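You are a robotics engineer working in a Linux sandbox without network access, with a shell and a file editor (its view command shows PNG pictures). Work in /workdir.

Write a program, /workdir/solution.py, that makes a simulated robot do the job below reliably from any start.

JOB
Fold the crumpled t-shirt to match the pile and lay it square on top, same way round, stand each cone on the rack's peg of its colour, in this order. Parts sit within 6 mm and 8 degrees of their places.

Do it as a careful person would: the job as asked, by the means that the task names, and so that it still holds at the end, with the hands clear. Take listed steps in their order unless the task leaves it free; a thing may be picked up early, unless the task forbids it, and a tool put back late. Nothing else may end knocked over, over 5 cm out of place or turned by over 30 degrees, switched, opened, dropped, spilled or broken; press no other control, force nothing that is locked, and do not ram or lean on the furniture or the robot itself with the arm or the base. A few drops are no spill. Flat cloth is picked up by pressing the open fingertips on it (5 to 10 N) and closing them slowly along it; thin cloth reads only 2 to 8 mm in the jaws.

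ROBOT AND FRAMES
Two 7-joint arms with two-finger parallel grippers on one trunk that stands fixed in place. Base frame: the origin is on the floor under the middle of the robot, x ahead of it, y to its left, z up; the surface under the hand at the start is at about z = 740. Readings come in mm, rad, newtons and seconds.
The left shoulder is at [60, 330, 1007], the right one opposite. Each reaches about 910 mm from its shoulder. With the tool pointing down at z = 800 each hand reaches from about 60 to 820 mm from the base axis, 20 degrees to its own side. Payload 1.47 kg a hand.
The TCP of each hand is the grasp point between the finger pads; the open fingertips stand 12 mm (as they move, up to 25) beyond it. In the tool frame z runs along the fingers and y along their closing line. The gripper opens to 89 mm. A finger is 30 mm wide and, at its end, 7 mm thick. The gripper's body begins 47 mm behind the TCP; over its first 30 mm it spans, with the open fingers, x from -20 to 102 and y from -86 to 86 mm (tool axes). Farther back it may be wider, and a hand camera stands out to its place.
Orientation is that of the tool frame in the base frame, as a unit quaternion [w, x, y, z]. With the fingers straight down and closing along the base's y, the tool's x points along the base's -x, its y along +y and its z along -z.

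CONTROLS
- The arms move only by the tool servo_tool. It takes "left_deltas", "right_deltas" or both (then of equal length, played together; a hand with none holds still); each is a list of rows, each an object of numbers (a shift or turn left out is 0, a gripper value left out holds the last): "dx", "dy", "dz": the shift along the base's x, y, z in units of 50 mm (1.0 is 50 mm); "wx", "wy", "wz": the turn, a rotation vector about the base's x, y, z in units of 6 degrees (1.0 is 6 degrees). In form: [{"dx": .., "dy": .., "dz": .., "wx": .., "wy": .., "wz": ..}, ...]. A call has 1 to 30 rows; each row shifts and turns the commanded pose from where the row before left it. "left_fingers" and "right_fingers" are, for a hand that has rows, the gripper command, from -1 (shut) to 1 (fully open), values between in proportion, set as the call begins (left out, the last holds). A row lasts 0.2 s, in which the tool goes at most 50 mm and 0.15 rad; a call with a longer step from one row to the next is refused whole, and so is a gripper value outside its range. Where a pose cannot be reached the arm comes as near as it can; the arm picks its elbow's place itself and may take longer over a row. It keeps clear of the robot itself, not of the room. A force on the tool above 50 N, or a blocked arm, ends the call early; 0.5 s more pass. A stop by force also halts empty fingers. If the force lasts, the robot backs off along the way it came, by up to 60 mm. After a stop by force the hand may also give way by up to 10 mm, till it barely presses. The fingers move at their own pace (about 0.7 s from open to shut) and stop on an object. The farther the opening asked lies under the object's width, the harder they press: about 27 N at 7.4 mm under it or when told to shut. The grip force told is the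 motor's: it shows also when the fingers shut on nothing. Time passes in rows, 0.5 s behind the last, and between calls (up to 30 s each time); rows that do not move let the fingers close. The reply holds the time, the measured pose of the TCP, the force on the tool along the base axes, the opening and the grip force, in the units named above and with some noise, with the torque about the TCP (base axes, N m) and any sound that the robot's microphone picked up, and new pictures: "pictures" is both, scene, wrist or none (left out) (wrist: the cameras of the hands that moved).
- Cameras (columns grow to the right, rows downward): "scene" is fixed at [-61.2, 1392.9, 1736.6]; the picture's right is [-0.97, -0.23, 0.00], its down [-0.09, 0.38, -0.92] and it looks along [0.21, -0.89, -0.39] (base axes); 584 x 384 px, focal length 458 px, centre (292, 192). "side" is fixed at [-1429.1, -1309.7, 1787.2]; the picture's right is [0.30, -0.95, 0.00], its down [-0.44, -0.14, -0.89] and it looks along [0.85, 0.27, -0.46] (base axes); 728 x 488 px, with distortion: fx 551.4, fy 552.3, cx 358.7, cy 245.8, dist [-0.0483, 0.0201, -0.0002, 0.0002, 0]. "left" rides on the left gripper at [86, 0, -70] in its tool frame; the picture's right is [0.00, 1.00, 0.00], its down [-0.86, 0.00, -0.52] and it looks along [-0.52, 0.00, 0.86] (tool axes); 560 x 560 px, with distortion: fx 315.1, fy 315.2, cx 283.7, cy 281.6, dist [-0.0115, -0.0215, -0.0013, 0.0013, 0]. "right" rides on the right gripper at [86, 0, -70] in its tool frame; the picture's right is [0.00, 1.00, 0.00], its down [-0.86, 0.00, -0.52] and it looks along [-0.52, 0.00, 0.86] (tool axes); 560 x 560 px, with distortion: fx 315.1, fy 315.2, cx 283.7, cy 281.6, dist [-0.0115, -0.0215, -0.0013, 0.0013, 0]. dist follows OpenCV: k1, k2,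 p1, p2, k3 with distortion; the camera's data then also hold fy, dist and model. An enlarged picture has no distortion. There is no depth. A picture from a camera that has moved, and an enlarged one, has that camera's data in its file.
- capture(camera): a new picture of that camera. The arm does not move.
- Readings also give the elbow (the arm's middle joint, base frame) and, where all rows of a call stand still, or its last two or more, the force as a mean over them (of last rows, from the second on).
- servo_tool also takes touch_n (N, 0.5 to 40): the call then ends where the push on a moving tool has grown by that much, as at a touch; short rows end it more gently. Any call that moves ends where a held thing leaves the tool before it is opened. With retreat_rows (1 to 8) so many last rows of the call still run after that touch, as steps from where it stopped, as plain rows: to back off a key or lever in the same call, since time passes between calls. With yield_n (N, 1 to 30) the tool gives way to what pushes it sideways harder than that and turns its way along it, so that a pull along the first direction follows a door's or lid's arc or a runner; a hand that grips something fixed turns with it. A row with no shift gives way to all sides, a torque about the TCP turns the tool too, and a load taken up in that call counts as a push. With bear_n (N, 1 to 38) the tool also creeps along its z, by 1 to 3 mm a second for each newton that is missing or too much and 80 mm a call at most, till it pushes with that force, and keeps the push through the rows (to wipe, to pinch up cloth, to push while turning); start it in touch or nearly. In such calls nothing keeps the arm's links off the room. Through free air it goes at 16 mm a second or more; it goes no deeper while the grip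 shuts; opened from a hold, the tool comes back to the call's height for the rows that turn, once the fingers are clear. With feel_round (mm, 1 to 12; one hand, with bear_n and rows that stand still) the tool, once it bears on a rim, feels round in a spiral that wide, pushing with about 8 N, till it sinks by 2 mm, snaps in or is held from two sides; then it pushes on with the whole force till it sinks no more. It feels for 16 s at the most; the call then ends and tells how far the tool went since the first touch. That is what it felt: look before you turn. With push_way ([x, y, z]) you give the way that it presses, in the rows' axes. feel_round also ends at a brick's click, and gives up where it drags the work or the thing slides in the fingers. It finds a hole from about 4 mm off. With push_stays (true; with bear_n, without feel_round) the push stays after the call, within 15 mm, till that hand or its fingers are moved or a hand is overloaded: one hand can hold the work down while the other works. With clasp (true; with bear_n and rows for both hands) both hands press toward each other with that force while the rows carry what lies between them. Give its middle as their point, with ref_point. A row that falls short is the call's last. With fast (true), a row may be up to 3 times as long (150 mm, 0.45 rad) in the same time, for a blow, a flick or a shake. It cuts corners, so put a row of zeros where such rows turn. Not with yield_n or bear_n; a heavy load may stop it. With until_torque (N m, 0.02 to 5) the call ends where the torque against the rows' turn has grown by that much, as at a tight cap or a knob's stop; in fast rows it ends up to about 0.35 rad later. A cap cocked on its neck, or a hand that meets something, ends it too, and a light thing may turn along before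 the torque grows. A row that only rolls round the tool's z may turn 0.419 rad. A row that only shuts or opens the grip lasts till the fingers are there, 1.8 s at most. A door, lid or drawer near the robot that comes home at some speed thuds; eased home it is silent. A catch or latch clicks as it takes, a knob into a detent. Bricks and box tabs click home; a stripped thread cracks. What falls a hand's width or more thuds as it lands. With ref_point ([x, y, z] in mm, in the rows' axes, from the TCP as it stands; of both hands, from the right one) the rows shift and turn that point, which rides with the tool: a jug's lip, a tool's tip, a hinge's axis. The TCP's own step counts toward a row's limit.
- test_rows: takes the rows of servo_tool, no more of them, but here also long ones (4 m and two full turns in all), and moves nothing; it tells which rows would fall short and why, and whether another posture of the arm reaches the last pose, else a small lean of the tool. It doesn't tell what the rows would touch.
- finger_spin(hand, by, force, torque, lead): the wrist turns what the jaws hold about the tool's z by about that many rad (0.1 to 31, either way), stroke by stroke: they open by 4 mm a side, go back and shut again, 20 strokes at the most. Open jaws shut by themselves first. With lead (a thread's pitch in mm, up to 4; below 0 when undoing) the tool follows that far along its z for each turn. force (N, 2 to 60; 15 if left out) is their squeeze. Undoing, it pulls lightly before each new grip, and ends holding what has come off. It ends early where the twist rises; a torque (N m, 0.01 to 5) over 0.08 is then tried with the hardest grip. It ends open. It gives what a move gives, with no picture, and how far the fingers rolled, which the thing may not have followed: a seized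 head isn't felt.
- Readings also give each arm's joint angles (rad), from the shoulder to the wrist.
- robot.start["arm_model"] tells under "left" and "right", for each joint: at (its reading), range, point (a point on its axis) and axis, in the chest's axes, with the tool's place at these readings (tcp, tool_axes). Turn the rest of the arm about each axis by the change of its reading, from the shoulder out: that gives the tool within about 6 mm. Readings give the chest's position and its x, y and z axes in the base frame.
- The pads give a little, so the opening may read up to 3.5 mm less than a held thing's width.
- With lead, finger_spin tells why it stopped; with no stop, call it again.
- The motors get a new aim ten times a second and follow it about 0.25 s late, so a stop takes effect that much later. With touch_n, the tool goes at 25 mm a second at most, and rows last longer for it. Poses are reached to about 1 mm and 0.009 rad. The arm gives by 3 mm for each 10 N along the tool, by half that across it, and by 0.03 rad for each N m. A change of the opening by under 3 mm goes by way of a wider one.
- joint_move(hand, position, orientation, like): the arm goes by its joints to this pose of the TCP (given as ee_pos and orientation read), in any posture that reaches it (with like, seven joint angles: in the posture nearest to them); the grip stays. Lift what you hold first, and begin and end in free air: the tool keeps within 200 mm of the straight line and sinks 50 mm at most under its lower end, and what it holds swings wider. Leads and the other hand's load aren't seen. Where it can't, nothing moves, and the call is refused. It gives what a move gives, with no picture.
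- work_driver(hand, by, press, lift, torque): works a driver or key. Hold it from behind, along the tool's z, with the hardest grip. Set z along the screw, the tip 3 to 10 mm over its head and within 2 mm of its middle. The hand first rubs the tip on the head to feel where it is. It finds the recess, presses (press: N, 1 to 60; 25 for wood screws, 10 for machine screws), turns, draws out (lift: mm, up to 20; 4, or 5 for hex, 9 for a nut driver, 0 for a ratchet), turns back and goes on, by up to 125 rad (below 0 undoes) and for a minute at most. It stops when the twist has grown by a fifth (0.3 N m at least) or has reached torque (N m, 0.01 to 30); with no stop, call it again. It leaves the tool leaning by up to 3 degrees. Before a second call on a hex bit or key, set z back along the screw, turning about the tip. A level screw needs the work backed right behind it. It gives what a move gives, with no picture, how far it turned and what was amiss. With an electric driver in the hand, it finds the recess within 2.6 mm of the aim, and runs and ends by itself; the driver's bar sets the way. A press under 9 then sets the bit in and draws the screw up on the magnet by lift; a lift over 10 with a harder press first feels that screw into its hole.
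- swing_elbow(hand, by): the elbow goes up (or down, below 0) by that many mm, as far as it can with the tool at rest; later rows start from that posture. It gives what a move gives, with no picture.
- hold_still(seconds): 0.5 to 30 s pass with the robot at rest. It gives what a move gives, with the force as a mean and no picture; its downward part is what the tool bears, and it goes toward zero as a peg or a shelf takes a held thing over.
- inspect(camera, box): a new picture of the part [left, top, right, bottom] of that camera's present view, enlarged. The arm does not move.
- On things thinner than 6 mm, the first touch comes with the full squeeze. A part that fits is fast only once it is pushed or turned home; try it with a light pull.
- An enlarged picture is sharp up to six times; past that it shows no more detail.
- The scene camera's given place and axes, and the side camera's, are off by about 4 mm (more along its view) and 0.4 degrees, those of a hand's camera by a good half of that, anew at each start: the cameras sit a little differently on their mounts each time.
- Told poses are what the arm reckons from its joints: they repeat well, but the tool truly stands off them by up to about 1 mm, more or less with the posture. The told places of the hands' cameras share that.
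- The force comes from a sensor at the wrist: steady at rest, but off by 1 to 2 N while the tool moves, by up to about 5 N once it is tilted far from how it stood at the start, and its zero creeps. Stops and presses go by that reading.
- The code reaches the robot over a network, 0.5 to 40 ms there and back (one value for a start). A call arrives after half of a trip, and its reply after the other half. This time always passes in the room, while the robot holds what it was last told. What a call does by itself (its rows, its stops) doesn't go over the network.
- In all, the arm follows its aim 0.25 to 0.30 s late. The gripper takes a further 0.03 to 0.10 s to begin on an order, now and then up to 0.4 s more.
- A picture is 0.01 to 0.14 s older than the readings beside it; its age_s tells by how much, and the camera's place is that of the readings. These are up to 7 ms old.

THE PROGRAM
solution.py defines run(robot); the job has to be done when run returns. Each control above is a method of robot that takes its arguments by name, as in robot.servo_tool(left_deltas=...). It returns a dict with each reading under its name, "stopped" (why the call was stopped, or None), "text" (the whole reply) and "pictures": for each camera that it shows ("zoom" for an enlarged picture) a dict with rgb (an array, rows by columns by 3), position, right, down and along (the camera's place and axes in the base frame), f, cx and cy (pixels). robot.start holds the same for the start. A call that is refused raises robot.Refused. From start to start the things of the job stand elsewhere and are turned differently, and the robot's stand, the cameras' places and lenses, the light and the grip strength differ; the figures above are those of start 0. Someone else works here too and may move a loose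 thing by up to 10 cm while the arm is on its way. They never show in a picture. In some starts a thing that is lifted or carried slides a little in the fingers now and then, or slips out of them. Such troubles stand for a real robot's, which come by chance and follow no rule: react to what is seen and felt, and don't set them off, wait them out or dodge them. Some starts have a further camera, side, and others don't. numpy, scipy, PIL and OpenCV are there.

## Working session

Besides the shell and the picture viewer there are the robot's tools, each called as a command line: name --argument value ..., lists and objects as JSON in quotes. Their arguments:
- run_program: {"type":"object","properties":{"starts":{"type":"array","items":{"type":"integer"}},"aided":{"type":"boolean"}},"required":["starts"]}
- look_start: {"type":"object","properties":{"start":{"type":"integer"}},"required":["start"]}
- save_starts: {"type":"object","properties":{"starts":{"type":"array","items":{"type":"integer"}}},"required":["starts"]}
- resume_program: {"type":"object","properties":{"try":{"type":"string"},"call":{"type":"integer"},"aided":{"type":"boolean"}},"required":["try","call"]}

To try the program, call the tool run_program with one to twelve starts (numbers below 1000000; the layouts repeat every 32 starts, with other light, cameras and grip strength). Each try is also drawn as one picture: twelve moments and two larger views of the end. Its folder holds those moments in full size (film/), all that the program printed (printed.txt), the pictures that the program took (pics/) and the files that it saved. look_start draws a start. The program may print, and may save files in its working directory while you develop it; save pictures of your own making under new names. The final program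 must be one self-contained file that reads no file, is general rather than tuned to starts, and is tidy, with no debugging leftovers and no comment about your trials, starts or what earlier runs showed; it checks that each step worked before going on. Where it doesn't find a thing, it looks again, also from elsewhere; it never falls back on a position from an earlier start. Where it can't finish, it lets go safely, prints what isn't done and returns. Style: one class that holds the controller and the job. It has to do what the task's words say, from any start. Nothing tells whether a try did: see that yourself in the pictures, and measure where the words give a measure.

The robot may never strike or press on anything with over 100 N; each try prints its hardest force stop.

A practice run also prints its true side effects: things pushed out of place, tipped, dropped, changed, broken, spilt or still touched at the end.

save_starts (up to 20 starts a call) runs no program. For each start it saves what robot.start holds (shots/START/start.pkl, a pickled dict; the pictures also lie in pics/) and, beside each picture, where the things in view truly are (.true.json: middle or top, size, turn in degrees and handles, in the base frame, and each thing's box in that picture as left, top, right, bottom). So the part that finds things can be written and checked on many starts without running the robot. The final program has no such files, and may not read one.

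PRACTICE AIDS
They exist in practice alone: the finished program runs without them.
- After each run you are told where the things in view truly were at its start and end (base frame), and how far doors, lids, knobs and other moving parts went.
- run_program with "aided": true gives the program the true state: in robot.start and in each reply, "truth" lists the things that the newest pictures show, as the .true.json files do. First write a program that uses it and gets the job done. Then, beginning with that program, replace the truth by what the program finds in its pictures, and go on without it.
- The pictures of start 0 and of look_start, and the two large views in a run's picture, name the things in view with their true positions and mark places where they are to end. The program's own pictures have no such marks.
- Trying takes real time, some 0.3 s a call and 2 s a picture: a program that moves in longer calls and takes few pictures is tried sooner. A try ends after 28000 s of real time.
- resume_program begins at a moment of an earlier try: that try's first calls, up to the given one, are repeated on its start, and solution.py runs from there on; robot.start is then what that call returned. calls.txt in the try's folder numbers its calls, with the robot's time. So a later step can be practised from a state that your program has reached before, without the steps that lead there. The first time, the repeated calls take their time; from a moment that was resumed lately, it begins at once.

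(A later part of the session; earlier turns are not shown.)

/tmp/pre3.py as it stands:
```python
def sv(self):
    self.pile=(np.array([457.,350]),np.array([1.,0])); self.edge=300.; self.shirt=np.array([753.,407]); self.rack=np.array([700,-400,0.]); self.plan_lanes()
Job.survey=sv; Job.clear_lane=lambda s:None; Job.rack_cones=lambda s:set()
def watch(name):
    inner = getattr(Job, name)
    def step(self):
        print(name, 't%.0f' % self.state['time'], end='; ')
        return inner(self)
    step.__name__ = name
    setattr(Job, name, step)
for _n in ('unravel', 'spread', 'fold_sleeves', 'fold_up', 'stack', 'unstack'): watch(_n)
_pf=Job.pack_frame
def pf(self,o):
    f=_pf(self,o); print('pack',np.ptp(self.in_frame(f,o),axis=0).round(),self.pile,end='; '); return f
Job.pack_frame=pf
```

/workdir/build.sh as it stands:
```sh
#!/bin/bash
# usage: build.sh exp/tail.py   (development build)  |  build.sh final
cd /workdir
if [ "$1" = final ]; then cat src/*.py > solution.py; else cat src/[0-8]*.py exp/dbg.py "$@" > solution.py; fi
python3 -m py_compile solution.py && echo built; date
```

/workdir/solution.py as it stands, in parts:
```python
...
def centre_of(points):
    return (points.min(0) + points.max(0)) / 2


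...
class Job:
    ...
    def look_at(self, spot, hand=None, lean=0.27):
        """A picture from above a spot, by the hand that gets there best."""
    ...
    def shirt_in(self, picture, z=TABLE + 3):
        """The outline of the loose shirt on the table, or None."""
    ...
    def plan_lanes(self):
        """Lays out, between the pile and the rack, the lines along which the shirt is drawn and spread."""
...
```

```bash
cd /workdir; sed -i 's/def step(self):/def step(self,*a):/; s/return inner(self)/return inner(self,*a)/' /tmp/pre3.py
PRE="$(cat /tmp/pre3.py)
Job.tip_hidden=lambda s,h: 6*(h=='right')" python3 dev/mock.py runs/022_start72 140 018 033 052 074 099 123 123 123 140 142 157 157 140 2>&1 | cut -c1-1500; echo; echo ----
cat > /tmp/pre4.py <<'EOF'
exec(open('/tmp/pre3.py').read())
def sv(self):
    self.pile=(np.array([470.7,328.4]),np.array([1.,-0.027])); self.edge=299.8; self.shirt=np.array([560.,0]); self.rack=np.array([700,-420,0.]); self.plan_lanes()
Job.survey=sv; Job.check_pile=lambda s:None
_lb=Job.lay_by_ends
def lb(s,o,a,b): print('ENDS',a.round(),b.round(),end='; '); _lb(s,o,a,b)
Job.lay_by_ends=lb
Job.find_shirt=lambda s,near=None,z=743: (lambda o:(setattr(s,'shirt',centre_of(o)),o)[1])(s.shirt_in(s.look_at(np.array([560.,0])),z))
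PATIENCE=520
EOF
ls runs/026_start195/pics | sort -n | grep png | tr '\n' ' ' | sed 's/.png//g'; PRE="$(cat /tmp/pre4.py)" python3 dev/mock.py runs/026_start195 305 305 388 709 388 709 388 709 388 388 709 115 136 164 177 196 196 196 214 228 2>&1 | cut -c1-2500; echo; echo ---; PRE="Job.fold_shirt=lambda s:None" python3 dev/mock.py runs/023_start108 002 004 007 009 011 014 016 018 021 023 016 2>&1 | tail -5 | cut -c1-300; python3 -m pyflakes solution.py 2>/dev/null; awk 'length>150' solution.py | wc -l
```

```text
unravel t0; spread t16; spread t49; fold_sleeves t86; fold_up t105; fold_up t126; fold_up t137; fold_up t144; stack t171; pack [238. 205.] (array([453.06268311, 349.86035156]), array([ 0.99985088, -0.01726921])); unravel t178; spread t192; unravel t193; spread t204; unravel t205; spread t217; unravel t217; spread t229; unravel t230; spread t241; unravel t242; spread t254; unravel t255; spread t266; unravel t267; spread t279; unravel t279; spread t291; unravel t292; spread t303; unravel t304; spread t316; unravel t317; spread t328; unravel t329; spread t341; unravel t341; spread t353; unravel t354; spread t365; unravel t366; spread t378; unravel t379; spread t390; unravel t391; spread t403; unravel t403; spread t415; unravel t416; spread t427; unravel t428; spread t440; unravel t441; spread t452; unravel t453; spread t465; unravel t465; spread t477; unravel t478; spread t489; unravel t490; spread t502; unravel t503; spread t514; unravel t515; spread t527; unravel t527; spread t539; unravel t540; spread t551; unravel t552; spread t564; unravel t565; spread t576; unravel t577; spread t589; unravel t589; spread t601; unravel t602; spread t613; unravel t614; spread t626; unravel t627; spread t638; unravel t639; spread t651; unravel t651; spread t663; unravel t664; spread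 t675; unravel t676; spread t688; unravel t689; spread t700; unravel t701; spread t713; unravel t713; spread t725; unravel t726; spread t737; unravel t738; spread t750; unravel t751; spread t762; unravel t763; spre
YAW LIMIT left [717.5636806   95.10642968 994.08418715] -0.34627929813170133
YAW LIMIT left [720.29848613  94.12950797 767.91812087] -0.3462792981317023
YAW LIMIT left [720.29848613  94.12950797 767.91812087] -0.3462792981317023
YAW LIMIT left [720.29848613  94.12950797 767.91812087] -0.3462792981317023
YAW LIMIT left [720.29848613  94.12950797 781.91812087] -0.3462792981317023
spread t948; unravel t949; YAW LIMIT left [ 388.98268311  349.86035156 1190.        ] 0.041208853829299875
YAW LIMIT left [717.5636806   95.10642968 994.08418715] -0.3936758447831463
YAW LIMIT left [720.29848613  94.12950797 767.91812087] -0.39367584478314627
YAW LIMIT left [720.29848613  94.12950797 767.91812087] -0.39367584478314627
YAW LIMIT left [720.29848613  94.12950797 767.91812087] -0.39367584478314627
YAW LIMIT left [720.29848613  94.12950797 781.91812087] -0.39367584478314627
spread t961; YAW LIMIT left [ 515.92          3.39711939 1190.        ] 6.201480982376106
unravel t963; YAW LIMIT left [ 584.22036074   18.54590284 1190.        ] 6.201480982376106
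YAW LIMIT left [ 385.         -146.60288061  769.25863987] 7.173788902298565
YAW LIMIT left [ 385.         -146.60288061  769.25863987] 7.173788902298565
YAW LIMIT left [ 366.17241379 -164.53391509  939.25863987] 7.173788902298565
spread t975; YAW LIMIT left [ 515.92          3.39711939 1190.        ] 6.154084435724665
unravel t976; YAW LIMIT left [ 584.22036074   18.54590284 1190.        ] 6.154084435724665
YAW LIMIT left [ 385.         -146.60288061  769.25863987] 7.126392355647124
YAW LIMIT left [ 385.         -146.60288061  769.25863987] 7.126392355647124
YAW LIMIT left [ 366.17241379 -164.53391509  939.25863987] 7.126392355647124
spread t987; YAW LIMIT left [ 515.92          3.39711939 1190.        ] 6.106687889073225
unravel t988; YAW LIMIT left [ 584.22036074   18.54590284 1190.        ] 6.106687889073225
YAW LIMIT left [ 385.         -146.60288061  769.25863987] 7.078995808995683
YAW LIMIT left [ 385.         -146.60288061  769.25863987] 7.078995808995683
YAW LIMIT left [ 366.17241379 -164.53391509  939.25863987] 7.078995808995683
spread t1000; YAW LIMIT left [ 515.92          3.39711939 1190.        ] 6.059291342421781
unravel t1001; YAW LIMIT left [ 584.22036074   18.54590284 1190.        ] 6.059291342421781
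YAW LIMIT left [ 385.         -146.60288061  769.25863987] 7.03159926234424
YAW LIMIT left [ 385.         -146.60288061  769.25863987] 7.03159926234424
YAW LIMIT left [ 366.17241379 -164.53391509  939.25863987] 7.03159926234424
spread t1012; YAW LIMIT left [ 515.92          3.39711939 1190.        ] 6.01189479577034
unravel t1013; YAW LIMIT left [ 584.22036074   18.54590284 1190.        ] 6.01189479577034
YAW LIMIT left [ 385.         -146.60288061  769.25863987] 6.984202715692799
YAW LIMIT left [ 385.         -146.60288061  769.25863987] 6.984202715692799
YAW LIMIT left [ 366.17241379 -164.53391509  939.25863987] 6.984202715692799
spread t1025; YAW LIMIT left [ 515.92          3.39711939 1190.        ] 5.9644982491189
unravel t1025; YAW LIMIT left [ 584.22036074   18.54590284 1190.        ] 5.9644982491189
YAW LIMIT left [ 385.         -146.60288061  769.25863987] 6.9368061690413585
YAW LIMIT left [ 385.         -146.60288061  769.25863987] 6.9368061690413585
YAW LIMIT left [ 366.17241379 -164.53391509  939.25863987] 6.9368061690413585
spread t1037; YAW LIMIT left [ 515.92          3.39711939 1190.        ] 5.917101702467457
unravel t1038; YAW LIMIT left [ 584.22036074   18.54590284 1190.        ] 5.917101702467457
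YAW LIMIT left [ 385.         -146.60288061  769.25863987] 6.889409622389916
YAW LIMIT left [ 385.         -146.60288061  769.25863987] 6.889409622389916
YAW LIMIT left [ 366.17241379 -164.53391509  939.25863987] 6.889409622389916
spread t1049; YAW LIMIT left [ 515.92          3.39711939 1190.        ] 5.869705155816017
unravel t1050; YAW LIMIT left [ 584.22036074   18.54590284 1190.        ] 5.869705155816017
YAW LIMIT left [ 385.         -146.60288061  769.25863987] 6.842013075738475
YAW LIMIT left [ 385.         -146.60288061  769.25863987] 6.842013075738475
YAW LIMIT left [ 366.17241379 -164.53391509  939.25863987] 6.842013075738475
spread t1062; YAW LIMIT left [ 515.92          3.39711939 1190.        ] 5.822308609164575
unravel t1063; YAW LIMIT left [ 584.22036074   18.54590284 1190.        ] 5.822308609164575
YAW LIMIT left [ 385.         -146.60288061  769.25863987] 6.794616529087034
YAW LIMIT left [ 385.         -146.60288061  769.25863987] 6.794616529087034
YAW LIMIT left [ 366.17241379 -164.53391509  939.25863987] 6.794616529087034
spread t1074; YAW LIMIT left [ 515.92          3.39711939 1190.        ] 5.774912062513133
unravel t1075; YAW LIMIT left [ 584.22036074   18.54590284 1190.        ] 5.774912062513133
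YAW LIMIT left [ 385.         -146.60288061  769.25863987] 6.747219982435592
YAW LIMIT left [ 385.         -146.60288061  769.25863987] 6.747219982435592
YAW LIMIT left [ 366.17241379 -164.53391509  939.25863987] 6.747219982435592
spread t1087; YAW LIMIT left [ 515.92          3.39711939 1190.        ] 5.727515515861692
unravel t1087; YAW LIMIT left [ 584.22036074   18.54590284 1190.        ] 5.727515515861692
YAW LIMIT left [ 385.         -146.60288061  769.25863987] 6.699823435784151
YAW LIMIT left [ 385.         -146.60288061  769.25863987] 6.699823435784151
YAW LIMIT left [ 366.17241379 -164.53391509  939.25863987] 6.699823435784151
spread t1099; YAW LIMIT left [ 515.92          3.39711939 1190.        ] 5.68011896921025
unravel t1100; YAW LIMIT left [ 385.         -146.60288061  769.25863987] 6.652426889132709
YAW LIMIT left [ 385.         -146.60288061  769.25863987] 6.652426889132709
YAW LIMIT left [ 366.17241379 -164.53391509  939.25863987] 6.652426889132709
spread t1111; YAW LIMIT left [ 515.92          3.39711939 1190.        ] 5.6327224225588095
unravel t1112; YAW LIMIT left [ 385.         -146.60288061  769.25863987] 6.6050303424812675
YAW LIMIT left [ 385.         -146.60288061  769.25863987] 6.6050303424812675
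YAW LIMIT left [ 366.17241379 -164.53391509  939.25863987] 6.6050303424812675
spread t1124; unravel t1125; YAW LIMIT left [ 385.         -146.60288061  769.25863987] 6.557633795829827
YAW LIMIT left [ 385.         -146.60288061  769.25863987] 6.557633795829827
YAW LIMIT left [ 366.17241379 -164.53391509  939.25863987] 6.557633795829827
spread t1136; unravel t1137; YAW LIMIT left [ 385.         -146.60288061  769.25863987] 6.510237249178385
YAW LIMIT left [ 385.         -146.60288061  769.25863987] 6.510237249178385
YAW LIMIT left [ 366.17241379 -164.53391509  939.25863987] 6.510237249178385
spread t1149; unravel t1149; YAW LIMIT left [ 385.         -146.60288061  769.25863987] 6.462840702526944
YAW LIMIT left [ 385.         -146.60288061  769.25863987] 6.462840702526944
YAW LIMIT left [ 366.17241379 -164.53391509  939.25863987] 6.462840702526944
spread t1161; unravel t1162; YAW LIMIT left [ 385.         -146.60288061  769.25863987] 6.415444155875502
YAW LIMIT left [ 385.         -146.60288061  769.25863987] 6.415444155875502
YAW LIMIT left [ 366.17241379 -164.53391509  939.25863987] 6.415444155875502
spread t1173; unravel t1174; YAW LIMIT left [ 385.         -146.60288061  769.25863987] 6.36804760922406
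YAW LIMIT left [ 385.         -146.60288061  769.25863987] 6.36804760922406
YAW LIMIT left [ 366.17241379 -164.53391509  939.25863987] 6.36804760922406
spread t1186; unravel t1187; YAW LIMIT left [ 385.         -146.60288061  769.25863987] 6.32065106257262
YAW LIMIT left [ 385.         -146.60288061  769.25863987] 6.32065106257262
YAW LIMIT left [ 366.17241379 -164.53391509  939.25863987] 6.32065106257262
spread t1198; unravel t1199; YAW LIMIT left [ 385.         -146.60288061  769.25863987] 6.273254515921177
YAW LIMIT left [ 385.         -146.60288061  769.25863987] 6.273254515921177
YAW LIMIT left [ 366.17241379 -164.53391509  939.25863987] 6.273254515921177
spread t1211; unravel t1211; YAW LIMIT left [ 385.         -146.60288061  769.25863987] 6.225857969269737
YAW LIMIT left [ 385.         -146.60288061  769.25863987] 6.225857969269737
YAW LIMIT left [ 366.17241379 -164.53391509  939.25863987] 6.225857969269737
spread t1223; unravel t1224; YAW LIMIT left [ 385.         -146.60288061  769.25863987] 6.178461422618295
YAW LIMIT left [ 385.         -146.60288061  769.25863987] 6.178461422618295
YAW LIMIT left [ 366.17241379 -164.53391509  939.25863987] 6.178461422618295
spread t1235; unravel t1236; YAW LIMIT left [ 385.         -146.60288061  769.25863987] 6.131064875966853
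YAW LIMIT left [ 385.         -146.60288061  769.25863987] 6.131064875966853
YAW LIMIT left [ 366.17241379 -164.53391509  939.25863987] 6.131064875966853
spread t1248; unravel t1249; YAW LIMIT left [ 385.         -146.60288061  769.25863987] 6.083668329315413
YAW LIMIT left [ 385.         -146.60288061  769.25863987] 6.083668329315413
YAW LIMIT left [ 366.17241379 -164.53391509  939.25863987] 6.083668329315413
spread t1260; unravel t1261; YAW LIMIT left [ 385.         -146.60288061  769.25863987] 6.03627178266397
YAW LIMIT left [ 385.         -146.60288061  769.25863987] 6.03627178266397
YAW LIMIT left [ 366.17241379 -164.53391509  939.25863987] 6.03627178266397
spread t1273; unravel t1273; YAW LIMIT left [ 385.         -146.60288061  769.25863987] 5.98887523601253
YAW LIMIT left [ 385.         -146.60288061  769.25863987] 5.98887523601253
YAW LIMIT left [ 366.17241379 -164.53391509  939.25863987] 5.98887523601253
spread t1285; unravel t1286; YAW LIMIT left [ 385.         -146.60288061  769.25863987] 5.941478689361087
YAW LIMIT left [ 385.         -146.60288061  769.25863987] 5.941478689361087
YAW LIMIT left [ 366.17241379 -164.53391509  939.25863987] 5.941478689361087
spread t1297; unravel t1298; YAW LIMIT left [ 385.         -146.60288061  769.25863987] 5.894082142709646
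YAW LIMIT left [ 385.         -146.60288061  769.25863987] 5.894082142709646
YAW LIMIT left [ 366.17241379 -164.53391509  939.25863987] 5.894082142709646
spread t1310; unravel t1311; YAW LIMIT left [ 385.         -146.60288061  769.25863987] 5.846685596058205
YAW LIMIT left [ 385.         -146.60288061  769.25863987] 5.846685596058205
YAW LIMIT left [ 366.17241379 -164.53391509  939.25863987] 5.846685596058205
spread t1322; unravel t1323; YAW LIMIT left [ 385.         -146.60288061  769.25863987] 5.799289049406763
YAW LIMIT left [ 385.         -146.60288061  769.25863987] 5.799289049406763
YAW LIMIT left [ 366.17241379 -164.53391509  939.25863987] 5.799289049406763
spread t1335; unravel t1335; YAW LIMIT left [ 385.         -146.60288061  769.25863987] 5.751892502755321
YAW LIMIT left [ 385.         -146.60288061  769.25863987] 5.751892502755321
YAW LIMIT left [ 366.17241379 -164.53391509  939.25863987] 5.751892502755321
spread t1347; unravel t1348; YAW LIMIT left [ 385.         -146.60288061  769.25863987] 5.704495956103878
YAW LIMIT left [ 385.         -146.60288061  769.25863987] 5.704495956103878
YAW LIMIT left [ 366.17241379 -164.53391509  939.25863987] 5.704495956103878
spread t1359; unravel t1360; YAW LIMIT left [ 385.         -146.60288061  769.25863987] 5.657099409452436
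YAW LIMIT left [ 385.         -146.60288061  769.25863987] 5.657099409452436
YAW LIMIT left [ 366.17241379 -164.53391509  939.25863987] 5.657099409452436
spread t1372; unravel t1373; YAW LIMIT left [ 385.         -146.60288061  769.25863987] 5.609702862800994
YAW LIMIT left [ 385.         -146.60288061  769.25863987] 5.609702862800994
YAW LIMIT left [ 366.17241379 -164.53391509  939.25863987] 5.609702862800994
spread t1384; unravel t1385; YAW LIMIT left [ 385.         -146.60288061  769.25863987] 5.562306316149551
YAW LIMIT left [ 385.         -146.60288061  769.25863987] 5.562306316149551
YAW LIMIT left [ 366.17241379 -164.53391509  939.25863987] 5.562306316149551
spread t1397; unravel t1397; YAW LIMIT left [ 385.         -146.60288061  769.25863987] 5.514909769498109
YAW LIMIT left [ 385.         -146.60288061  769.25863987] 5.514909769498109
YAW LIMIT left [ 366.17241379 -164.53391509  939.25863987] 5.514909769498109
spread t1409; unravel t1410; YAW LIMIT left [ 385.         -146.60288061  769.25863987] 5.467513222846667
YAW LIMIT left [ 385.         -146.60288061  769.25863987] 5.467513222846667
YAW LIMIT left [ 366.17241379 -164.53391509  939.25863987] 5.467513222846667
spread t1421; unravel t1422; YAW LIMIT left [ 385.         -146.60288061  769.25863987] 5.420116676195224
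YAW LIMIT left [ 385.         -146.60288061  769.25863987] 5.420116676195224
YAW LIMIT left [ 366.17241379 -164.53391509  939.25863987] 5.420116676195224
spread t1434; unravel t1435; YAW LIMIT left [ 385.         -146.60288061  769.25863987] 5.372720129543781
YAW LIMIT left [ 385.         -146.60288061  769.25863987] 5.372720129543781
YAW LIMIT left [ 366.17241379 -164.53391509  939.25863987] 5.372720129543781
spread t1446; unravel t1447; YAW LIMIT left [ 385.         -146.60288061  769.25863987] 5.32532358289234
YAW LIMIT left [ 385.         -146.60288061  769.25863987] 5.32532358289234
YAW LIMIT left [ 366.17241379 -164.53391509  939.25863987] 5.32532358289234
spread t1459; unravel t1459; YAW LIMIT left [ 385.         -146.60288061  769.25863987] 5.2779270362408965
YAW LIMIT left [ 385.         -146.60288061  769.25863987] 5.2779270362408965
YAW LIMIT left [ 366.17241379 -164.53391509  939.25863987] 5.2779270362408965
spread t1471; unravel t1472; YAW LIMIT left [ 366.17241379 -164.53391509  939.25863987] 5.230530489589454
spread t1483; unravel t1484; spread t1496; unravel t1497; spread t1508; unravel t1509; spread t1521; unravel t1521; spread t1533; unravel t1534; spread t1545; unravel t1546; spread t1558; unravel t1559; spread t1570; unravel t1571; spread t1583; unravel t1583; spread t1595; unravel t1596; spread t1607; unravel t1608; spread t1620; unravel t1621; spread t1632; unravel t1633; spread t1645; unravel t1645; spread t1657; unravel t1658; spread t1669; unravel t1670; spread t1682; unravel t1683; spread t1694; unravel t1695; spread t1707; unravel t1707; spread t1719; unravel t1720; spread t1731; unravel t1732; spread t1744; unravel t1745; spread t1756; unravel t1757; spread t1769; unravel t1769; spread t1781; unravel t1782; spread t1793; unravel t1794; Not done: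 the t-shirt does not lie neatly folded on the pile.

----
000_left 000_right 000_scene 000_side 002_left 005_left 007_right 010_right 012_right 014_right 017_right 019_right 022_right 024_right 027_right 044_right 047_right 049_left 052_left 068_right 095_right 115_right 136_right 164_right 177_right 196_right 212_left 214_right 228_left 230_left 248_left 252_right 267_right 290_right 305_right 341_right 344_left 346_right 359_right 375_right 388_right 414_right 440_right 466_right 492_right 516_left 518_left 530_right 545_right 559_right 583_right 607_right 631_right 654_right 679_left 681_left 692_right 709_right 722_right 737_right 762_right 788_right 813_right 838_left 840_left 861_right 876_right 890_right 902_right 926_right 949_right 976_right 991_right 993_left 995_left 1011_right 1026_right 1043_right 1058_right 1061_right 1074_right 1076_right 1089_right 1091_right 1107_right 1125_right 1127_right 1135_right 1145_right 1147_right 1155_right 1165_right 1168_right 1176_right 1186_right 1188_right 1196_right 1206_right 1208_right 1210_right 1212_right 1220_right 1230_right unravel t0; spread t18; ENDS [734. 177.] [ 506. -207.]; spread t52; ENDS [717. 229.] [ 448. -165.]; spread t85; fold_sleeves t122; spread t126; fold_sleeves t161; spread t165; fold_sleeves t200; unravel t203; spread t217; fold_sleeves t257; fold_up t279; fold_up t298; fold_up t310; fold_up t325; stack t355; pack [216. 185.] (array([470.7, 328.4]), array([ 1.   , -0.027])); 

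---
Trying again: the red cone can't be made out
Trying again: the white cone can't be made out
Trying again: the yellow cone can't be made out
Not done: the t-shirt does not lie neatly folded on the pile.
Not done: these cones are not on their pegs: blue, green, red, white, yellow
2
```

```bash
cd /workdir; ./build.sh final; rm -rf /tmp/src_030; cp -r src /tmp/src_030; ls runs | sed 's/.*start//' | sort -n | uniq | tail -5
```

```text
built
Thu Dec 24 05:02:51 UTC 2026
215
217
218
220
223
```

run_program --starts '[224,226,227,229,233,236,238,240,242,246,251,254]'

```text
start 224: the program ran to its end; ended at 455 s after 277 calls; force stops 0; side effects: none; picture: runs/030_start224/film.png
truly, at the start (base frame, mm): teal t-shirt middle [755.0, 465.0, 772.0], its own corners (two of the hem, then the upper outer ends) [[677.0, 475.0, 741.0], [749.0, 470.0, 741.0], [786.0, 359.0, 741.0], [715.0, 550.0, 741.0]], the middle of its top edge [834.0, 428.0, 745.0], 21% lying open; peg rack middle [604.0, -311.0, 768.0], turned -151.0 degrees; batch thread cone middle [505.0, -545.0, 782.0], turned -40.0 degrees; batch thread cone middle [346.0, -458.0, 788.0], turned 17.0 degrees; batch thread cone middle [376.0, -222.0, 782.0], turned 9.0 degrees; batch thread cone middle [310.0, -146.0, 782.0], turned -31.0 degrees; batch thread cone middle [306.0, -356.0, 788.0], turned -132.0 degrees; folded teal t-shirt middle [410.0, 373.0, 798.0], turned -91.0 degrees; folded teal t-shirt middle [414.0, 366.0, 777.0], turned -90.0 degrees; folded teal t-shirt middle [415.0, 374.0, 756.0], turned -93.0 degrees; thread board middle [368.0, -372.0, 743.0], turned -83.0 degrees; t-shirt board middle [414.0, 372.0, 743.0], turned -92.0 degrees
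truly, at the end (base frame, mm): teal t-shirt middle [398.0, 378.0, 823.0], its own corners (two of the hem, then the upper outer ends) [[495.0, 409.0, 818.0], [501.0, 336.0, 816.0], [418.0, 329.0, 817.0], [397.0, 432.0, 817.0]], the middle of its top edge [498.0, 390.0, 817.0], 27% lying open; peg rack middle [604.0, -311.0, 768.0], turned -151.0 degrees; batch thread cone middle [684.0, -304.0, 798.0], turned -37.0 degrees; batch thread cone middle [620.0, -340.0, 798.0], turned 58.0 degrees; batch thread cone middle [556.0, -374.0, 798.0], turned 11.0 degrees; batch thread cone middle [619.0, -267.0, 798.0], turned -32.0 degrees; batch thread cone middle [558.0, -303.0, 799.0], turned -132.0 degrees; elastic spindle middle [437.0, -740.0, 768.0], turned -90.0 degrees; folded teal t-shirt middle [410.0, 373.0, 798.0], turned -91.0 degrees; folded teal t-shirt middle [414.0, 366.0, 777.0], turned -90.0 degrees; folded teal t-shirt middle [415.0, 374.0, 756.0], turned -93.0 degrees; thread board middle [368.0, -372.0, 743.0], turned -83.0 degrees; t-shirt board middle [414.0, 372.0, 743.0], turned -92.0 degrees

start 226: the program ran to its end; ended at 558 s after 330 calls; force stops 0; side effects: none; picture: runs/030_start226/film.png
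truly, at the start (base frame, mm): teal t-shirt middle [720.0, 318.0, 772.0], its own corners (two of the hem, then the upper outer ends) [[642.0, 335.0, 741.0], [715.0, 324.0, 741.0], [742.0, 210.0, 741.0], [687.0, 407.0, 741.0]], the middle of its top edge [795.0, 275.0, 745.0], 21% lying open; peg rack middle [626.0, -434.0, 768.0], turned 99.0 degrees; batch thread cone middle [393.0, -318.0, 782.0], turned 147.0 degrees; batch thread cone middle [270.0, -353.0, 782.0], turned -171.0 degrees; batch thread cone middle [404.0, -633.0, 782.0], turned 167.0 degrees; batch thread cone middle [473.0, -441.0, 782.0], turned -50.0 degrees; batch thread cone middle [493.0, -349.0, 782.0], turned -179.0 degrees; folded teal t-shirt middle [428.0, 299.0, 798.0], turned -93.0 degrees; folded teal t-shirt middle [431.0, 290.0, 777.0], turned -92.0 degrees; folded teal t-shirt middle [432.0, 299.0, 756.0], turned -94.0 degrees; t-shirt board middle [432.0, 297.0, 743.0], turned -93.0 degrees; thread board middle [367.0, -475.0, 743.0], turned -90.0 degrees; elastic spindle middle [437.0, -840.0, 768.0], turned -90.0 degrees
truly, at the end (base frame, mm): teal t-shirt middle [413.0, 309.0, 824.0], its own corners (two of the hem, then the upper outer ends) [[516.0, 343.0, 818.0], [510.0, 273.0, 820.0], [412.0, 291.0, 817.0], [431.0, 365.0, 817.0]], the middle of its top edge [518.0, 296.0, 823.0], 26% lying open; peg rack middle [626.0, -434.0, 768.0], turned 99.0 degrees; batch thread cone middle [605.0, -509.0, 798.0], turned 147.0 degrees; batch thread cone middle [593.0, -438.0, 798.0], turned 165.0 degrees; batch thread cone middle [582.0, -367.0, 798.0], turned 168.0 degrees; batch thread cone middle [662.0, -463.0, 798.0], turned -50.0 degrees; batch thread cone middle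 [651.0, -393.0, 798.0], turned 146.0 degrees; thread board middle [367.0, -475.0, 743.0], turned -90.0 degrees; elastic spindle middle [437.0, -840.0, 768.0], turned -90.0 degrees

start 227: the program ran to its end; ended at 926 s after 503 calls; force stops 0; side effects: none; picture: runs/030_start227/film.png
truly, at the start (base frame, mm): teal t-shirt middle [767.0, 377.0, 772.0], its own corners (two of the hem, then the upper outer ends) [[693.0, 348.0, 741.0], [759.0, 378.0, 741.0], [844.0, 299.0, 741.0], [691.0, 433.0, 741.0]], the middle of its top edge [854.0, 382.0, 745.0], 21% lying open; peg rack middle [618.0, -419.0, 768.0], turned 56.0 degrees; batch thread cone middle [434.0, -639.0, 782.0], turned 30.0 degrees; batch thread cone middle [356.0, -228.0, 782.0], turned -114.0 degrees; batch thread cone middle [308.0, -400.0, 782.0], turned -22.0 degrees; batch thread cone middle [417.0, -413.0, 788.0], turned 73.0 degrees; batch thread cone middle [520.0, -639.0, 782.0], turned -143.0 degrees; folded teal t-shirt middle [473.0, 330.0, 798.0], turned -93.0 degrees; folded teal t-shirt middle [476.0, 321.0, 777.0], turned -92.0 degrees; folded teal t-shirt middle [478.0, 330.0, 756.0], turned -95.0 degrees; t-shirt board middle [477.0, 328.0, 743.0], turned -94.0 degrees; elastic spindle middle [487.0, -790.0, 768.0], turned -90.0 degrees; thread board middle [417.0, -425.0, 743.0], turned -90.0 degrees
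truly, at the end (base frame, mm): teal t-shirt middle [454.0, 337.0, 823.0], its own corners (two of the hem, then the upper outer ends) [[543.0, 342.0, 816.0], [545.0, 273.0, 817.0], [469.0, 336.0, 829.0], [439.0, 395.0, 816.0]], the middle of its top edge [565.0, 344.0, 811.0], 28% lying open; peg rack middle [618.0, -419.0, 768.0], turned 56.0 degrees; batch thread cone middle [551.0, -461.0, 798.0], turned 31.0 degrees; batch thread cone middle [592.0, -401.0, 798.0], turned -105.0 degrees; batch thread cone middle [632.0, -342.0, 798.0], turned -22.0 degrees; batch thread cone middle [625.0, -468.0, 798.0], turned 56.0 degrees; batch thread cone middle [666.0, -408.0, 798.0], turned -145.0 degrees; thread board middle [417.0, -425.0, 743.0], turned -90.0 degrees; elastic spindle middle [487.0, -790.0, 768.0], turned -90.0 degrees

start 229: the program ran to its end; ended at 578 s after 341 calls; force stops 0; side effects: none; picture: runs/030_start229/film.png
truly, at the start (base frame, mm): teal t-shirt middle [800.0, 443.0, 772.0], its own corners (two of the hem, then the upper outer ends) [[725.0, 469.0, 741.0], [795.0, 449.0, 741.0], [808.0, 333.0, 741.0], [778.0, 535.0, 741.0]], the middle of its top edge [869.0, 390.0, 745.0], 20% lying open; peg rack middle [648.0, -407.0, 768.0], turned -60.0 degrees; batch thread cone middle [333.0, -414.0, 785.0], turned -138.0 degrees; batch thread cone middle [376.0, -494.0, 786.0], turned 14.0 degrees; batch thread cone middle [492.0, -535.0, 782.0], turned 59.0 degrees; batch thread cone middle [427.0, -226.0, 782.0], turned -31.0 degrees; batch thread cone middle [478.0, -426.0, 788.0], turned -12.0 degrees; folded teal t-shirt middle [481.0, 430.0, 798.0], turned -87.0 degrees; folded teal t-shirt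 middle [487.0, 426.0, 777.0], turned -86.0 degrees; thread board middle [417.0, -375.0, 743.0], turned -90.0 degrees; folded teal t-shirt middle [485.0, 431.0, 756.0], turned -88.0 degrees; t-shirt board middle [485.0, 429.0, 743.0], turned -87.0 degrees
truly, at the end (base frame, mm): teal t-shirt middle [468.0, 427.0, 823.0], its own corners (two of the hem, then the upper outer ends) [[567.0, 469.0, 814.0], [563.0, 383.0, 817.0], [489.0, 363.0, 823.0], [488.0, 466.0, 821.0]], the middle of its top edge [564.0, 413.0, 810.0], 26% lying open; peg rack middle [648.0, -407.0, 768.0], turned -60.0 degrees; batch thread cone middle [640.0, -329.0, 798.0], turned -157.0 degrees; batch thread cone middle [676.0, -393.0, 798.0], turned 12.0 degrees; batch thread cone middle [711.0, -454.0, 798.0], turned 41.0 degrees; batch thread cone middle [601.0, -393.0, 798.0], turned -50.0 degrees; batch thread cone middle [636.0, -454.0, 798.0], turned -3.0 degrees; folded teal t-shirt middle [481.0, 430.0, 798.0], turned -87.0 degrees; elastic spindle middle [487.0, -740.0, 768.0], turned -90.0 degrees; folded teal t-shirt middle [487.0, 426.0, 777.0], turned -86.0 degrees; folded teal t-shirt middle [485.0, 431.0, 756.0], turned -88.0 degrees; t-shirt board middle [485.0, 429.0, 743.0], turned -87.0 degrees; thread board middle [417.0, -375.0, 743.0], turned -90.0 degrees

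start 233: the program ran to its end; ended at 549 s after 315 calls; force stops 0; side effects: none; picture: runs/030_start233/film.png
truly, at the start (base frame, mm): teal t-shirt middle [648.0, 184.0, 772.0], its own corners (two of the hem, then the upper outer ends) [[569.0, 180.0, 741.0], [641.0, 188.0, 741.0], [697.0, 85.0, 741.0], [594.0, 262.0, 741.0]], the middle of its top edge [732.0, 161.0, 745.0], 20% lying open; peg rack middle [543.0, -518.0, 768.0], turned -130.0 degrees; batch thread cone middle [300.0, -502.0, 785.0], turned 106.0 degrees; batch thread cone middle [387.0, -506.0, 786.0], turned 4.0 degrees; batch thread cone middle [435.0, -683.0, 782.0], turned -24.0 degrees; batch thread cone middle [470.0, -840.0, 782.0], turned 116.0 degrees; batch thread cone middle [218.0, -606.0, 782.0], turned 12.0 degrees; folded teal t-shirt middle [369.0, 164.0, 798.0], turned -85.0 degrees; folded teal t-shirt middle [376.0, 162.0, 777.0], turned -84.0 degrees; folded teal t-shirt middle [374.0, 164.0, 756.0], turned -86.0 degrees; thread board middle [317.0, -625.0, 743.0], turned -90.0 degrees; t-shirt board middle [374.0, 163.0, 743.0], turned -85.0 degrees
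truly, at the end (base frame, mm): teal t-shirt middle [357.0, 170.0, 825.0], its own corners (two of the hem, then the upper outer ends) [[433.0, 208.0, 813.0], [443.0, 157.0, 816.0], [362.0, 134.0, 820.0], [340.0, 216.0, 826.0]], the middle of its top edge [454.0, 180.0, 810.0], 25% lying open; peg rack middle [543.0, -518.0, 768.0], turned -130.0 degrees; batch thread cone middle [613.0, -484.0, 798.0], turned 103.0 degrees; batch thread cone middle [568.0, -539.0, 798.0], turned 8.0 degrees; batch thread cone middle [521.0, -595.0, 798.0], turned -25.0 degrees; batch thread cone middle [541.0, -470.0, 798.0], turned 100.0 degrees; batch thread cone middle [495.0, -525.0, 798.0], turned 3.0 degrees; thread board middle [317.0, -625.0, 743.0], turned -90.0 degrees

start 236: the program ran to its end; ended at 450 s after 262 calls; force stops 0; side effects: none; picture: runs/030_start236/film.png
truly, at the start (base frame, mm): teal t-shirt middle [725.0, 581.0, 772.0], its own corners (two of the hem, then the upper outer ends) [[650.0, 554.0, 741.0], [718.0, 583.0, 741.0], [800.0, 500.0, 741.0], [651.0, 639.0, 741.0]], the middle of its top edge [812.0, 583.0, 745.0], 21% lying open; peg rack middle [589.0, -339.0, 768.0], turned -1.0 degrees; batch thread cone middle [261.0, -397.0, 782.0], turned -94.0 degrees; batch thread cone middle [323.0, -418.0, 782.0], turned 9.0 degrees; batch thread cone middle [489.0, -499.0, 782.0], turned 85.0 degrees; batch thread cone middle [406.0, -198.0, 788.0], turned -135.0 degrees; batch thread cone middle [578.0, -115.0, 782.0], turned -26.0 degrees; thread board middle [367.0, -275.0, 743.0], turned -90.0 degrees; folded teal t-shirt middle [430.0, 486.0, 798.0], turned -94.0 degrees; folded teal t-shirt middle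 [433.0, 476.0, 777.0], turned -93.0 degrees
truly, at the end (base frame, mm): teal t-shirt middle [420.0, 489.0, 822.0], its own corners (two of the hem, then the upper outer ends) [[527.0, 525.0, 824.0], [507.0, 437.0, 810.0], [410.0, 427.0, 821.0], [441.0, 521.0, 817.0]], the middle of its top edge [527.0, 482.0, 812.0], 28% lying open; peg rack middle [589.0, -339.0, 768.0], turned -1.0 degrees; batch thread cone middle [518.0, -305.0, 798.0], turned -111.0 degrees; batch thread cone middle [589.0, -307.0, 798.0], turned 10.0 degrees; batch thread cone middle [662.0, -306.0, 798.0], turned 93.0 degrees; batch thread cone middle [553.0, -369.0, 798.0], turned -135.0 degrees; batch thread cone middle [624.0, -370.0, 798.0], turned -28.0 degrees; folded teal t-shirt middle [430.0, 486.0, 798.0], turned -94.0 degrees; folded teal t-shirt middle [433.0, 476.0, 777.0], turned -93.0 degrees; elastic spindle middle [437.0, -640.0, 768.0], turned -90.0 degrees; folded teal t-shirt middle [435.0, 486.0, 756.0], turned -95.0 degrees; t-shirt board middle [434.0, 484.0, 743.0], turned -94.0 degrees; stock thread cone middle [320.0, -1030.0, 1205.0], turned 90.0 degrees; stock thread cone middle [205.0, -1030.0, 1205.0], turned -170.0 degrees

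start 238: the program ran to its end; ended at 482 s after 295 calls; force stops 0; side effects: none; picture: runs/030_start238/film.png
truly, at the start (base frame, mm): teal t-shirt middle [713.0, 476.0, 772.0], its own corners (two of the hem, then the upper outer ends) [[636.0, 495.0, 741.0], [708.0, 482.0, 741.0], [732.0, 367.0, 741.0], [684.0, 566.0, 741.0]], the middle of its top edge [787.0, 430.0, 745.0], 20% lying open; peg rack middle [603.0, -389.0, 768.0], turned 113.0 degrees; batch thread cone middle [303.0, -245.0, 786.0], turned -120.0 degrees; batch thread cone middle [295.0, -506.0, 782.0], turned 18.0 degrees; batch thread cone middle [305.0, -402.0, 786.0], turned -86.0 degrees; batch thread cone middle [410.0, -534.0, 782.0], turned -93.0 degrees; batch thread cone middle [451.0, -408.0, 788.0], turned 170.0 degrees; thread board middle [380.0, -351.0, 743.0], turned -81.0 degrees
truly, at the end (base frame, mm): teal t-shirt middle [408.0, 409.0, 823.0], its own corners (two of the hem, then the upper outer ends) [[477.0, 459.0, 814.0], [482.0, 389.0, 812.0], [425.0, 362.0, 817.0], [439.0, 458.0, 823.0]], the middle of its top edge [524.0, 427.0, 811.0], 27% lying open; peg rack middle [603.0, -389.0, 768.0], turned 113.0 degrees; batch thread cone middle [602.0, -468.0, 798.0], turned -53.0 degrees; batch thread cone middle [573.0, -402.0, 798.0], turned 17.0 degrees; batch thread cone middle [546.0, -335.0, 798.0], turned 129.0 degrees; batch thread cone middle [647.0, -411.0, 798.0], turned -93.0 degrees; batch thread cone middle [620.0, -345.0, 798.0], turned -121.0 degrees; folded teal t-shirt middle [420.0, 408.0, 798.0], turned -80.0 degrees; elastic spindle middle [437.0, -740.0, 768.0], turned -90.0 degrees; folded teal t-shirt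 middle [427.0, 407.0, 777.0], turned -79.0 degrees; folded teal t-shirt middle [425.0, 409.0, 756.0], turned -82.0 degrees; t-shirt board middle [425.0, 407.0, 743.0], turned -80.0 degrees

start 240: the program ran to its end; ended at 494 s after 290 calls; force stops 0; side effects: none; picture: runs/030_start240/film.png
truly, at the start (base frame, mm): teal t-shirt middle [749.0, 454.0, 772.0], its own corners (two of the hem, then the upper outer ends) [[670.0, 459.0, 741.0], [743.0, 459.0, 741.0], [786.0, 350.0, 741.0], [704.0, 537.0, 741.0]], the middle of its top edge [829.0, 422.0, 745.0], 20% lying open; peg rack middle [673.0, -367.0, 768.0], turned -75.0 degrees; batch thread cone middle [347.0, -212.0, 782.0], turned 96.0 degrees; batch thread cone middle [436.0, -601.0, 782.0], turned -76.0 degrees; batch thread cone middle [503.0, -275.0, 782.0], turned -154.0 degrees; batch thread cone middle [412.0, -460.0, 788.0], turned 115.0 degrees; batch thread cone middle [324.0, -459.0, 782.0], turned 140.0 degrees; thread board middle [417.0, -425.0, 743.0], turned -90.0 degrees; folded teal t-shirt middle [464.0, 365.0, 798.0], turned -77.0 degrees; folded teal t-shirt middle [471.0, 363.0, 777.0], turned -76.0 degrees; folded teal t-shirt middle [469.0, 366.0, 756.0], turned -78.0 degrees; t-shirt board middle [469.0, 365.0, 743.0], turned -77.0 degrees
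truly, at the end (base frame, mm): teal t-shirt middle [447.0, 366.0, 824.0], its own corners (two of the hem, then the upper outer ends) [[527.0, 449.0, 824.0], [544.0, 356.0, 823.0], [450.0, 316.0, 827.0], [457.0, 418.0, 834.0]], the middle of its top edge [544.0, 381.0, 816.0], 24% lying open; peg rack middle [673.0, -367.0, 768.0], turned -75.0 degrees; batch thread cone middle [685.0, -290.0, 798.0], turned 160.0 degrees; batch thread cone middle [702.0, -356.0, 798.0], turned -76.0 degrees; batch thread cone middle [724.0, -426.0, 798.0], turned 179.0 degrees; batch thread cone middle [633.0, -339.0, 798.0], turned 118.0 degrees; batch thread cone middle [652.0, -408.0, 798.0], turned 123.0 degrees; thread board middle [417.0, -425.0, 743.0], turned -90.0 degrees; folded teal t-shirt middle [464.0, 365.0, 798.0], turned -77.0 degrees; elastic spindle middle [487.0, -790.0, 768.0], turned -90.0 degrees; folded teal t-shirt middle [471.0, 363.0, 777.0], turned -76.0 degrees
truly, parts that move: mailer right front ear turns from 90 (shut) to 0 (open) degrees: -0 at the start, -0 to -0 on the way, -0 at the end; mailer front wall turns from 90 (shut) to 0 (open) degrees: 0 at the start, 0 to 0 on the way, 0 at the end

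start 242: the program ran to its end; ended at 1433 s after 757 calls; force stops 0; side effects: none; picture: runs/030_start242/film.png
truly, at the start (base frame, mm): teal t-shirt middle [755.0, 484.0, 772.0], its own corners (two of the hem, then the upper outer ends) [[680.0, 509.0, 741.0], [750.0, 490.0, 741.0], [765.0, 374.0, 741.0], [732.0, 576.0, 741.0]], the middle of its top edge [825.0, 432.0, 745.0], 21% lying open; peg rack middle [575.0, -188.0, 768.0], turned -81.0 degrees; batch thread cone middle [346.0, -217.0, 786.0], turned -166.0 degrees; batch thread cone middle [618.0, -518.0, 782.0], turned 84.0 degrees; batch thread cone middle [415.0, -159.0, 757.0], turned -151.0 degrees; batch thread cone middle [302.0, -315.0, 782.0], turned -67.0 degrees; batch thread cone middle [529.0, -389.0, 782.0], turned -144.0 degrees; thread board middle [417.0, -325.0, 743.0], turned -90.0 degrees; folded teal t-shirt middle [469.0, 447.0, 798.0], turned -103.0 degrees; folded teal t-shirt middle [470.0, 434.0, 777.0], turned -102.0 degrees; folded teal t-shirt middle [473.0, 447.0, 756.0], turned -104.0 degrees; t-shirt board middle [472.0, 445.0, 743.0], turned -103.0 degrees
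truly, at the end (base frame, mm): teal t-shirt middle [466.0, 450.0, 823.0], its own corners (two of the hem, then the upper outer ends) [[540.0, 468.0, 816.0], [529.0, 384.0, 812.0], [499.0, 456.0, 824.0], [538.0, 437.0, 814.0]], the middle of its top edge [566.0, 420.0, 811.0], 29% lying open; peg rack middle [575.0, -188.0, 768.0], turned -81.0 degrees; batch thread cone middle [594.0, -110.0, 798.0], turned 157.0 degrees; batch thread cone middle [607.0, -180.0, 798.0], turned 81.0 degrees; batch thread cone middle [619.0, -253.0, 798.0], turned -2.0 degrees; batch thread cone middle [539.0, -156.0, 798.0], turned -93.0 degrees; batch thread cone middle [550.0, -227.0, 798.0], turned -145.0 degrees; folded teal t-shirt middle [469.0, 445.0, 798.0], turned -103.0 degrees; elastic spindle middle [487.0, -690.0, 768.0], turned -90.0 degrees; folded teal t-shirt middle [470.0, 432.0, 777.0], turned -102.0 degrees; folded teal t-shirt middle [474.0, 446.0, 756.0], turned -104.0 degrees; t-shirt board middle [472.0, 445.0, 743.0], turned -103.0 degrees

start 246: the program ran to its end; ended at 663 s after 410 calls; force stops 0; side effects: none; picture: runs/030_start246/film.png
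truly, at the start (base frame, mm): teal t-shirt middle [745.0, 364.0, 772.0], its own corners (two of the hem, then the upper outer ends) [[666.0, 368.0, 741.0], [738.0, 369.0, 741.0], [784.0, 261.0, 741.0], [698.0, 446.0, 741.0]], the middle of its top edge [826.0, 333.0, 745.0], 20% lying open; peg rack middle [616.0, -372.0, 768.0], turned -124.0 degrees; batch thread cone middle [372.0, -322.0, 782.0], turned 53.0 degrees; batch thread cone middle [365.0, -469.0, 788.0], turned -110.0 degrees; batch thread cone middle [349.0, -401.0, 788.0], turned 60.0 degrees; batch thread cone middle [273.0, -538.0, 782.0], turned -80.0 degrees; batch thread cone middle [487.0, -660.0, 782.0], turned -104.0 degrees; thread board middle [367.0, -475.0, 743.0], turned -90.0 degrees; folded teal t-shirt middle [417.0, 324.0, 798.0], turned -104.0 degrees; folded teal t-shirt middle [418.0, 311.0, 777.0], turned -103.0 degrees; folded teal t-shirt middle [422.0, 323.0, 756.0], turned -105.0 degrees; t-shirt board middle [421.0, 322.0, 743.0], turned -104.0 degrees
truly, at the end (base frame, mm): teal t-shirt middle [414.0, 331.0, 823.0], its own corners (two of the hem, then the upper outer ends) [[501.0, 372.0, 823.0], [490.0, 283.0, 824.0], [398.0, 279.0, 824.0], [461.0, 333.0, 813.0]], the middle of its top edge [520.0, 302.0, 811.0], 27% lying open; peg rack middle [616.0, -372.0, 768.0], turned -124.0 degrees; batch thread cone middle [684.0, -330.0, 798.0], turned 44.0 degrees; batch thread cone middle [489.0, -2.0, 782.0], turned -82.0 degrees; batch thread cone middle [541.0, -132.0, 782.0], turned 56.0 degrees; batch thread cone middle [610.0, -324.0, 798.0], turned -71.0 degrees; batch thread cone middle [570.0, -383.0, 798.0], turned -103.0 degrees; thread board middle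 [367.0, -475.0, 743.0], turned -90.0 degrees; elastic spindle middle [437.0, -840.0, 768.0], turned -90.0 degrees; folded teal t-shirt middle [417.0, 324.0, 798.0], turned -104.0 degrees
truly, parts that move: mailer right front ear turns from 90 (shut) to 0 (open) degrees: -0 at the start, -0 to -0 on the way, -0 at the end; mailer front wall turns from 90 (shut) to 0 (open) degrees: 0 at the start, 0 to 0 on the way, 0 at the end; mailer left front ear turns from 90 (shut) to 0 (open) degrees: -0 at the start, -0 to -0 on the way, -0 at the end
Trying again: the cloth was not caught
Trying again: the rack has moved
Trying again: the rack has moved
Trying again: the rack has moved
Trying again: the rack has moved
Trying again: the rack has moved
Trying again: the rack has moved
Trying again: the rack has moved
Trying again: the rack has moved
Not done: these cones are not on their pegs: green, yellow

start 251: the program ran to its end; ended at 944 s after 522 calls; force stops 0; side effects: none; picture: runs/030_start251/film.png
truly, at the start (base frame, mm): teal t-shirt middle [735.0, 583.0, 772.0], its own corners (two of the hem, then the upper outer ends) [[661.0, 554.0, 741.0], [727.0, 584.0, 741.0], [812.0, 504.0, 741.0], [659.0, 639.0, 741.0]], the middle of its top edge [822.0, 587.0, 745.0], 21% lying open; peg rack middle [608.0, -323.0, 768.0], turned 168.0 degrees; batch thread cone middle [511.0, -144.0, 782.0], turned 89.0 degrees; batch thread cone middle [477.0, -486.0, 782.0], turned -73.0 degrees; batch thread cone middle [403.0, -145.0, 782.0], turned -150.0 degrees; batch thread cone middle [274.0, -310.0, 782.0], turned -34.0 degrees; batch thread cone middle [350.0, -297.0, 788.0], turned -71.0 degrees; thread board middle [367.0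, -275.0, 743.0], turned -90.0 degrees
truly, at the end (base frame, mm): teal t-shirt middle [393.0, 483.0, 827.0], its own corners (two of the hem, then the upper outer ends) [[487.0, 495.0, 822.0], [480.0, 467.0, 820.0], [387.0, 473.0, 822.0], [415.0, 511.0, 818.0]], the middle of its top edge [489.0, 475.0, 812.0], 24% lying open; peg rack middle [608.0, -323.0, 768.0], turned 168.0 degrees; batch thread cone middle [673.0, -369.0, 798.0], turned 53.0 degrees; batch thread cone middle [604.0, -355.0, 798.0], turned -16.0 degrees; batch thread cone middle [532.0, -339.0, 798.0], turned -148.0 degrees; batch thread cone middle [651.0, -297.0, 798.0], turned -34.0 degrees; batch thread cone middle [582.0, -283.0, 798.0], turned -71.0 degrees; folded teal t-shirt middle [408.0, 477.0, 798.0], turned -91.0 degrees; folded teal t-shirt middle [413.0, 470.0, 777.0], turned -89.0 degrees; elastic spindle middle [437.0, -640.0, 768.0], turned -90.0 degrees; folded teal t-shirt middle [413.0, 477.0, 756.0], turned -92.0 degrees; t-shirt board middle [412.0, 476.0, 743.0], turned -91.0 degrees; stock thread cone middle [320.0, -1030.0, 1205.0], turned 90.0 degrees; stock thread cone middle [205.0, -1030.0, 1205.0], turned -170.0 degrees

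start 254: the program ran to its end; ended at 2019 s after 988 calls; force stops 0; side effects: none; picture: runs/030_start254/film.png
truly, at the start (base frame, mm): teal t-shirt middle [646.0, 654.0, 772.0], its own corners (two of the hem, then the upper outer ends) [[567.0, 653.0, 741.0], [640.0, 658.0, 741.0], [691.0, 554.0, 741.0], [595.0, 734.0, 741.0]], the middle of its top edge [729.0, 628.0, 745.0], 21% lying open; peg rack middle [554.0, -91.0, 768.0], turned 67.0 degrees; batch thread cone middle [284.0, -105.0, 786.0], turned 166.0 degrees; batch thread cone middle [414.0, -353.0, 782.0], turned -165.0 degrees; batch thread cone middle [324.0, -382.0, 782.0], turned 16.0 degrees; batch thread cone middle [284.0, -223.0, 788.0], turned 174.0 degrees; batch thread cone middle [221.0, -124.0, 782.0], turned 85.0 degrees; thread board middle [317.0, -225.0, 743.0], turned -90.0 degrees
truly, at the end (base frame, mm): teal t-shirt middle [553.0, 266.0, 748.0], its own corners (two of the hem, then the upper outer ends) [[640.0, 511.0, 742.0], [394.0, 425.0, 743.0], [416.0, 127.0, 747.0], [515.0, 231.0, 743.0]], the middle of its top edge [655.0, 108.0, 768.0], 64% lying open; peg rack middle [554.0, -91.0, 768.0], turned 67.0 degrees; batch thread cone middle [499.0, -144.0, 798.0], turned -175.0 degrees; batch thread cone middle [525.0, -80.0, 798.0], turned -166.0 degrees; batch thread cone middle [552.0, -14.0, 798.0], turned -53.0 degrees; batch thread cone middle [570.0, -138.0, 798.0], turned 105.0 degrees; batch thread cone middle [597.0, -71.0, 798.0], turned 85.0 degrees; folded teal t-shirt middle [383.0, 581.0, 798.0], turned -84.0 degrees; folded teal t-shirt middle [390.0, 579.0, 777.0], turned -83.0 degrees; folded teal t-shirt middle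 [388.0, 581.0, 756.0], turned -86.0 degrees; elastic spindle middle [387.0, -590.0, 768.0], turned -90.0 degrees; t-shirt board middle [388.0, 580.0, 743.0], turned -84.0 degrees; stock thread cone middle [155.0, -980.0, 1205.0], turned -170.0 degrees; hemmed pair of shorts middle [581.0, -525.0, 771.0], its own corners (two of the hem, then the upper outer ends) [[567.0, -507.0, 741.0], [569.0, -589.0, 741.0], [633.0, -585.0, 743.0], [634.0, -464.0, 742.0]], the middle of its top edge [644.0, -523.0, 741.0], 16% lying open
Trying again: the cloth was not caught
Not done: the t-shirt does not lie neatly folded on the pile.
```

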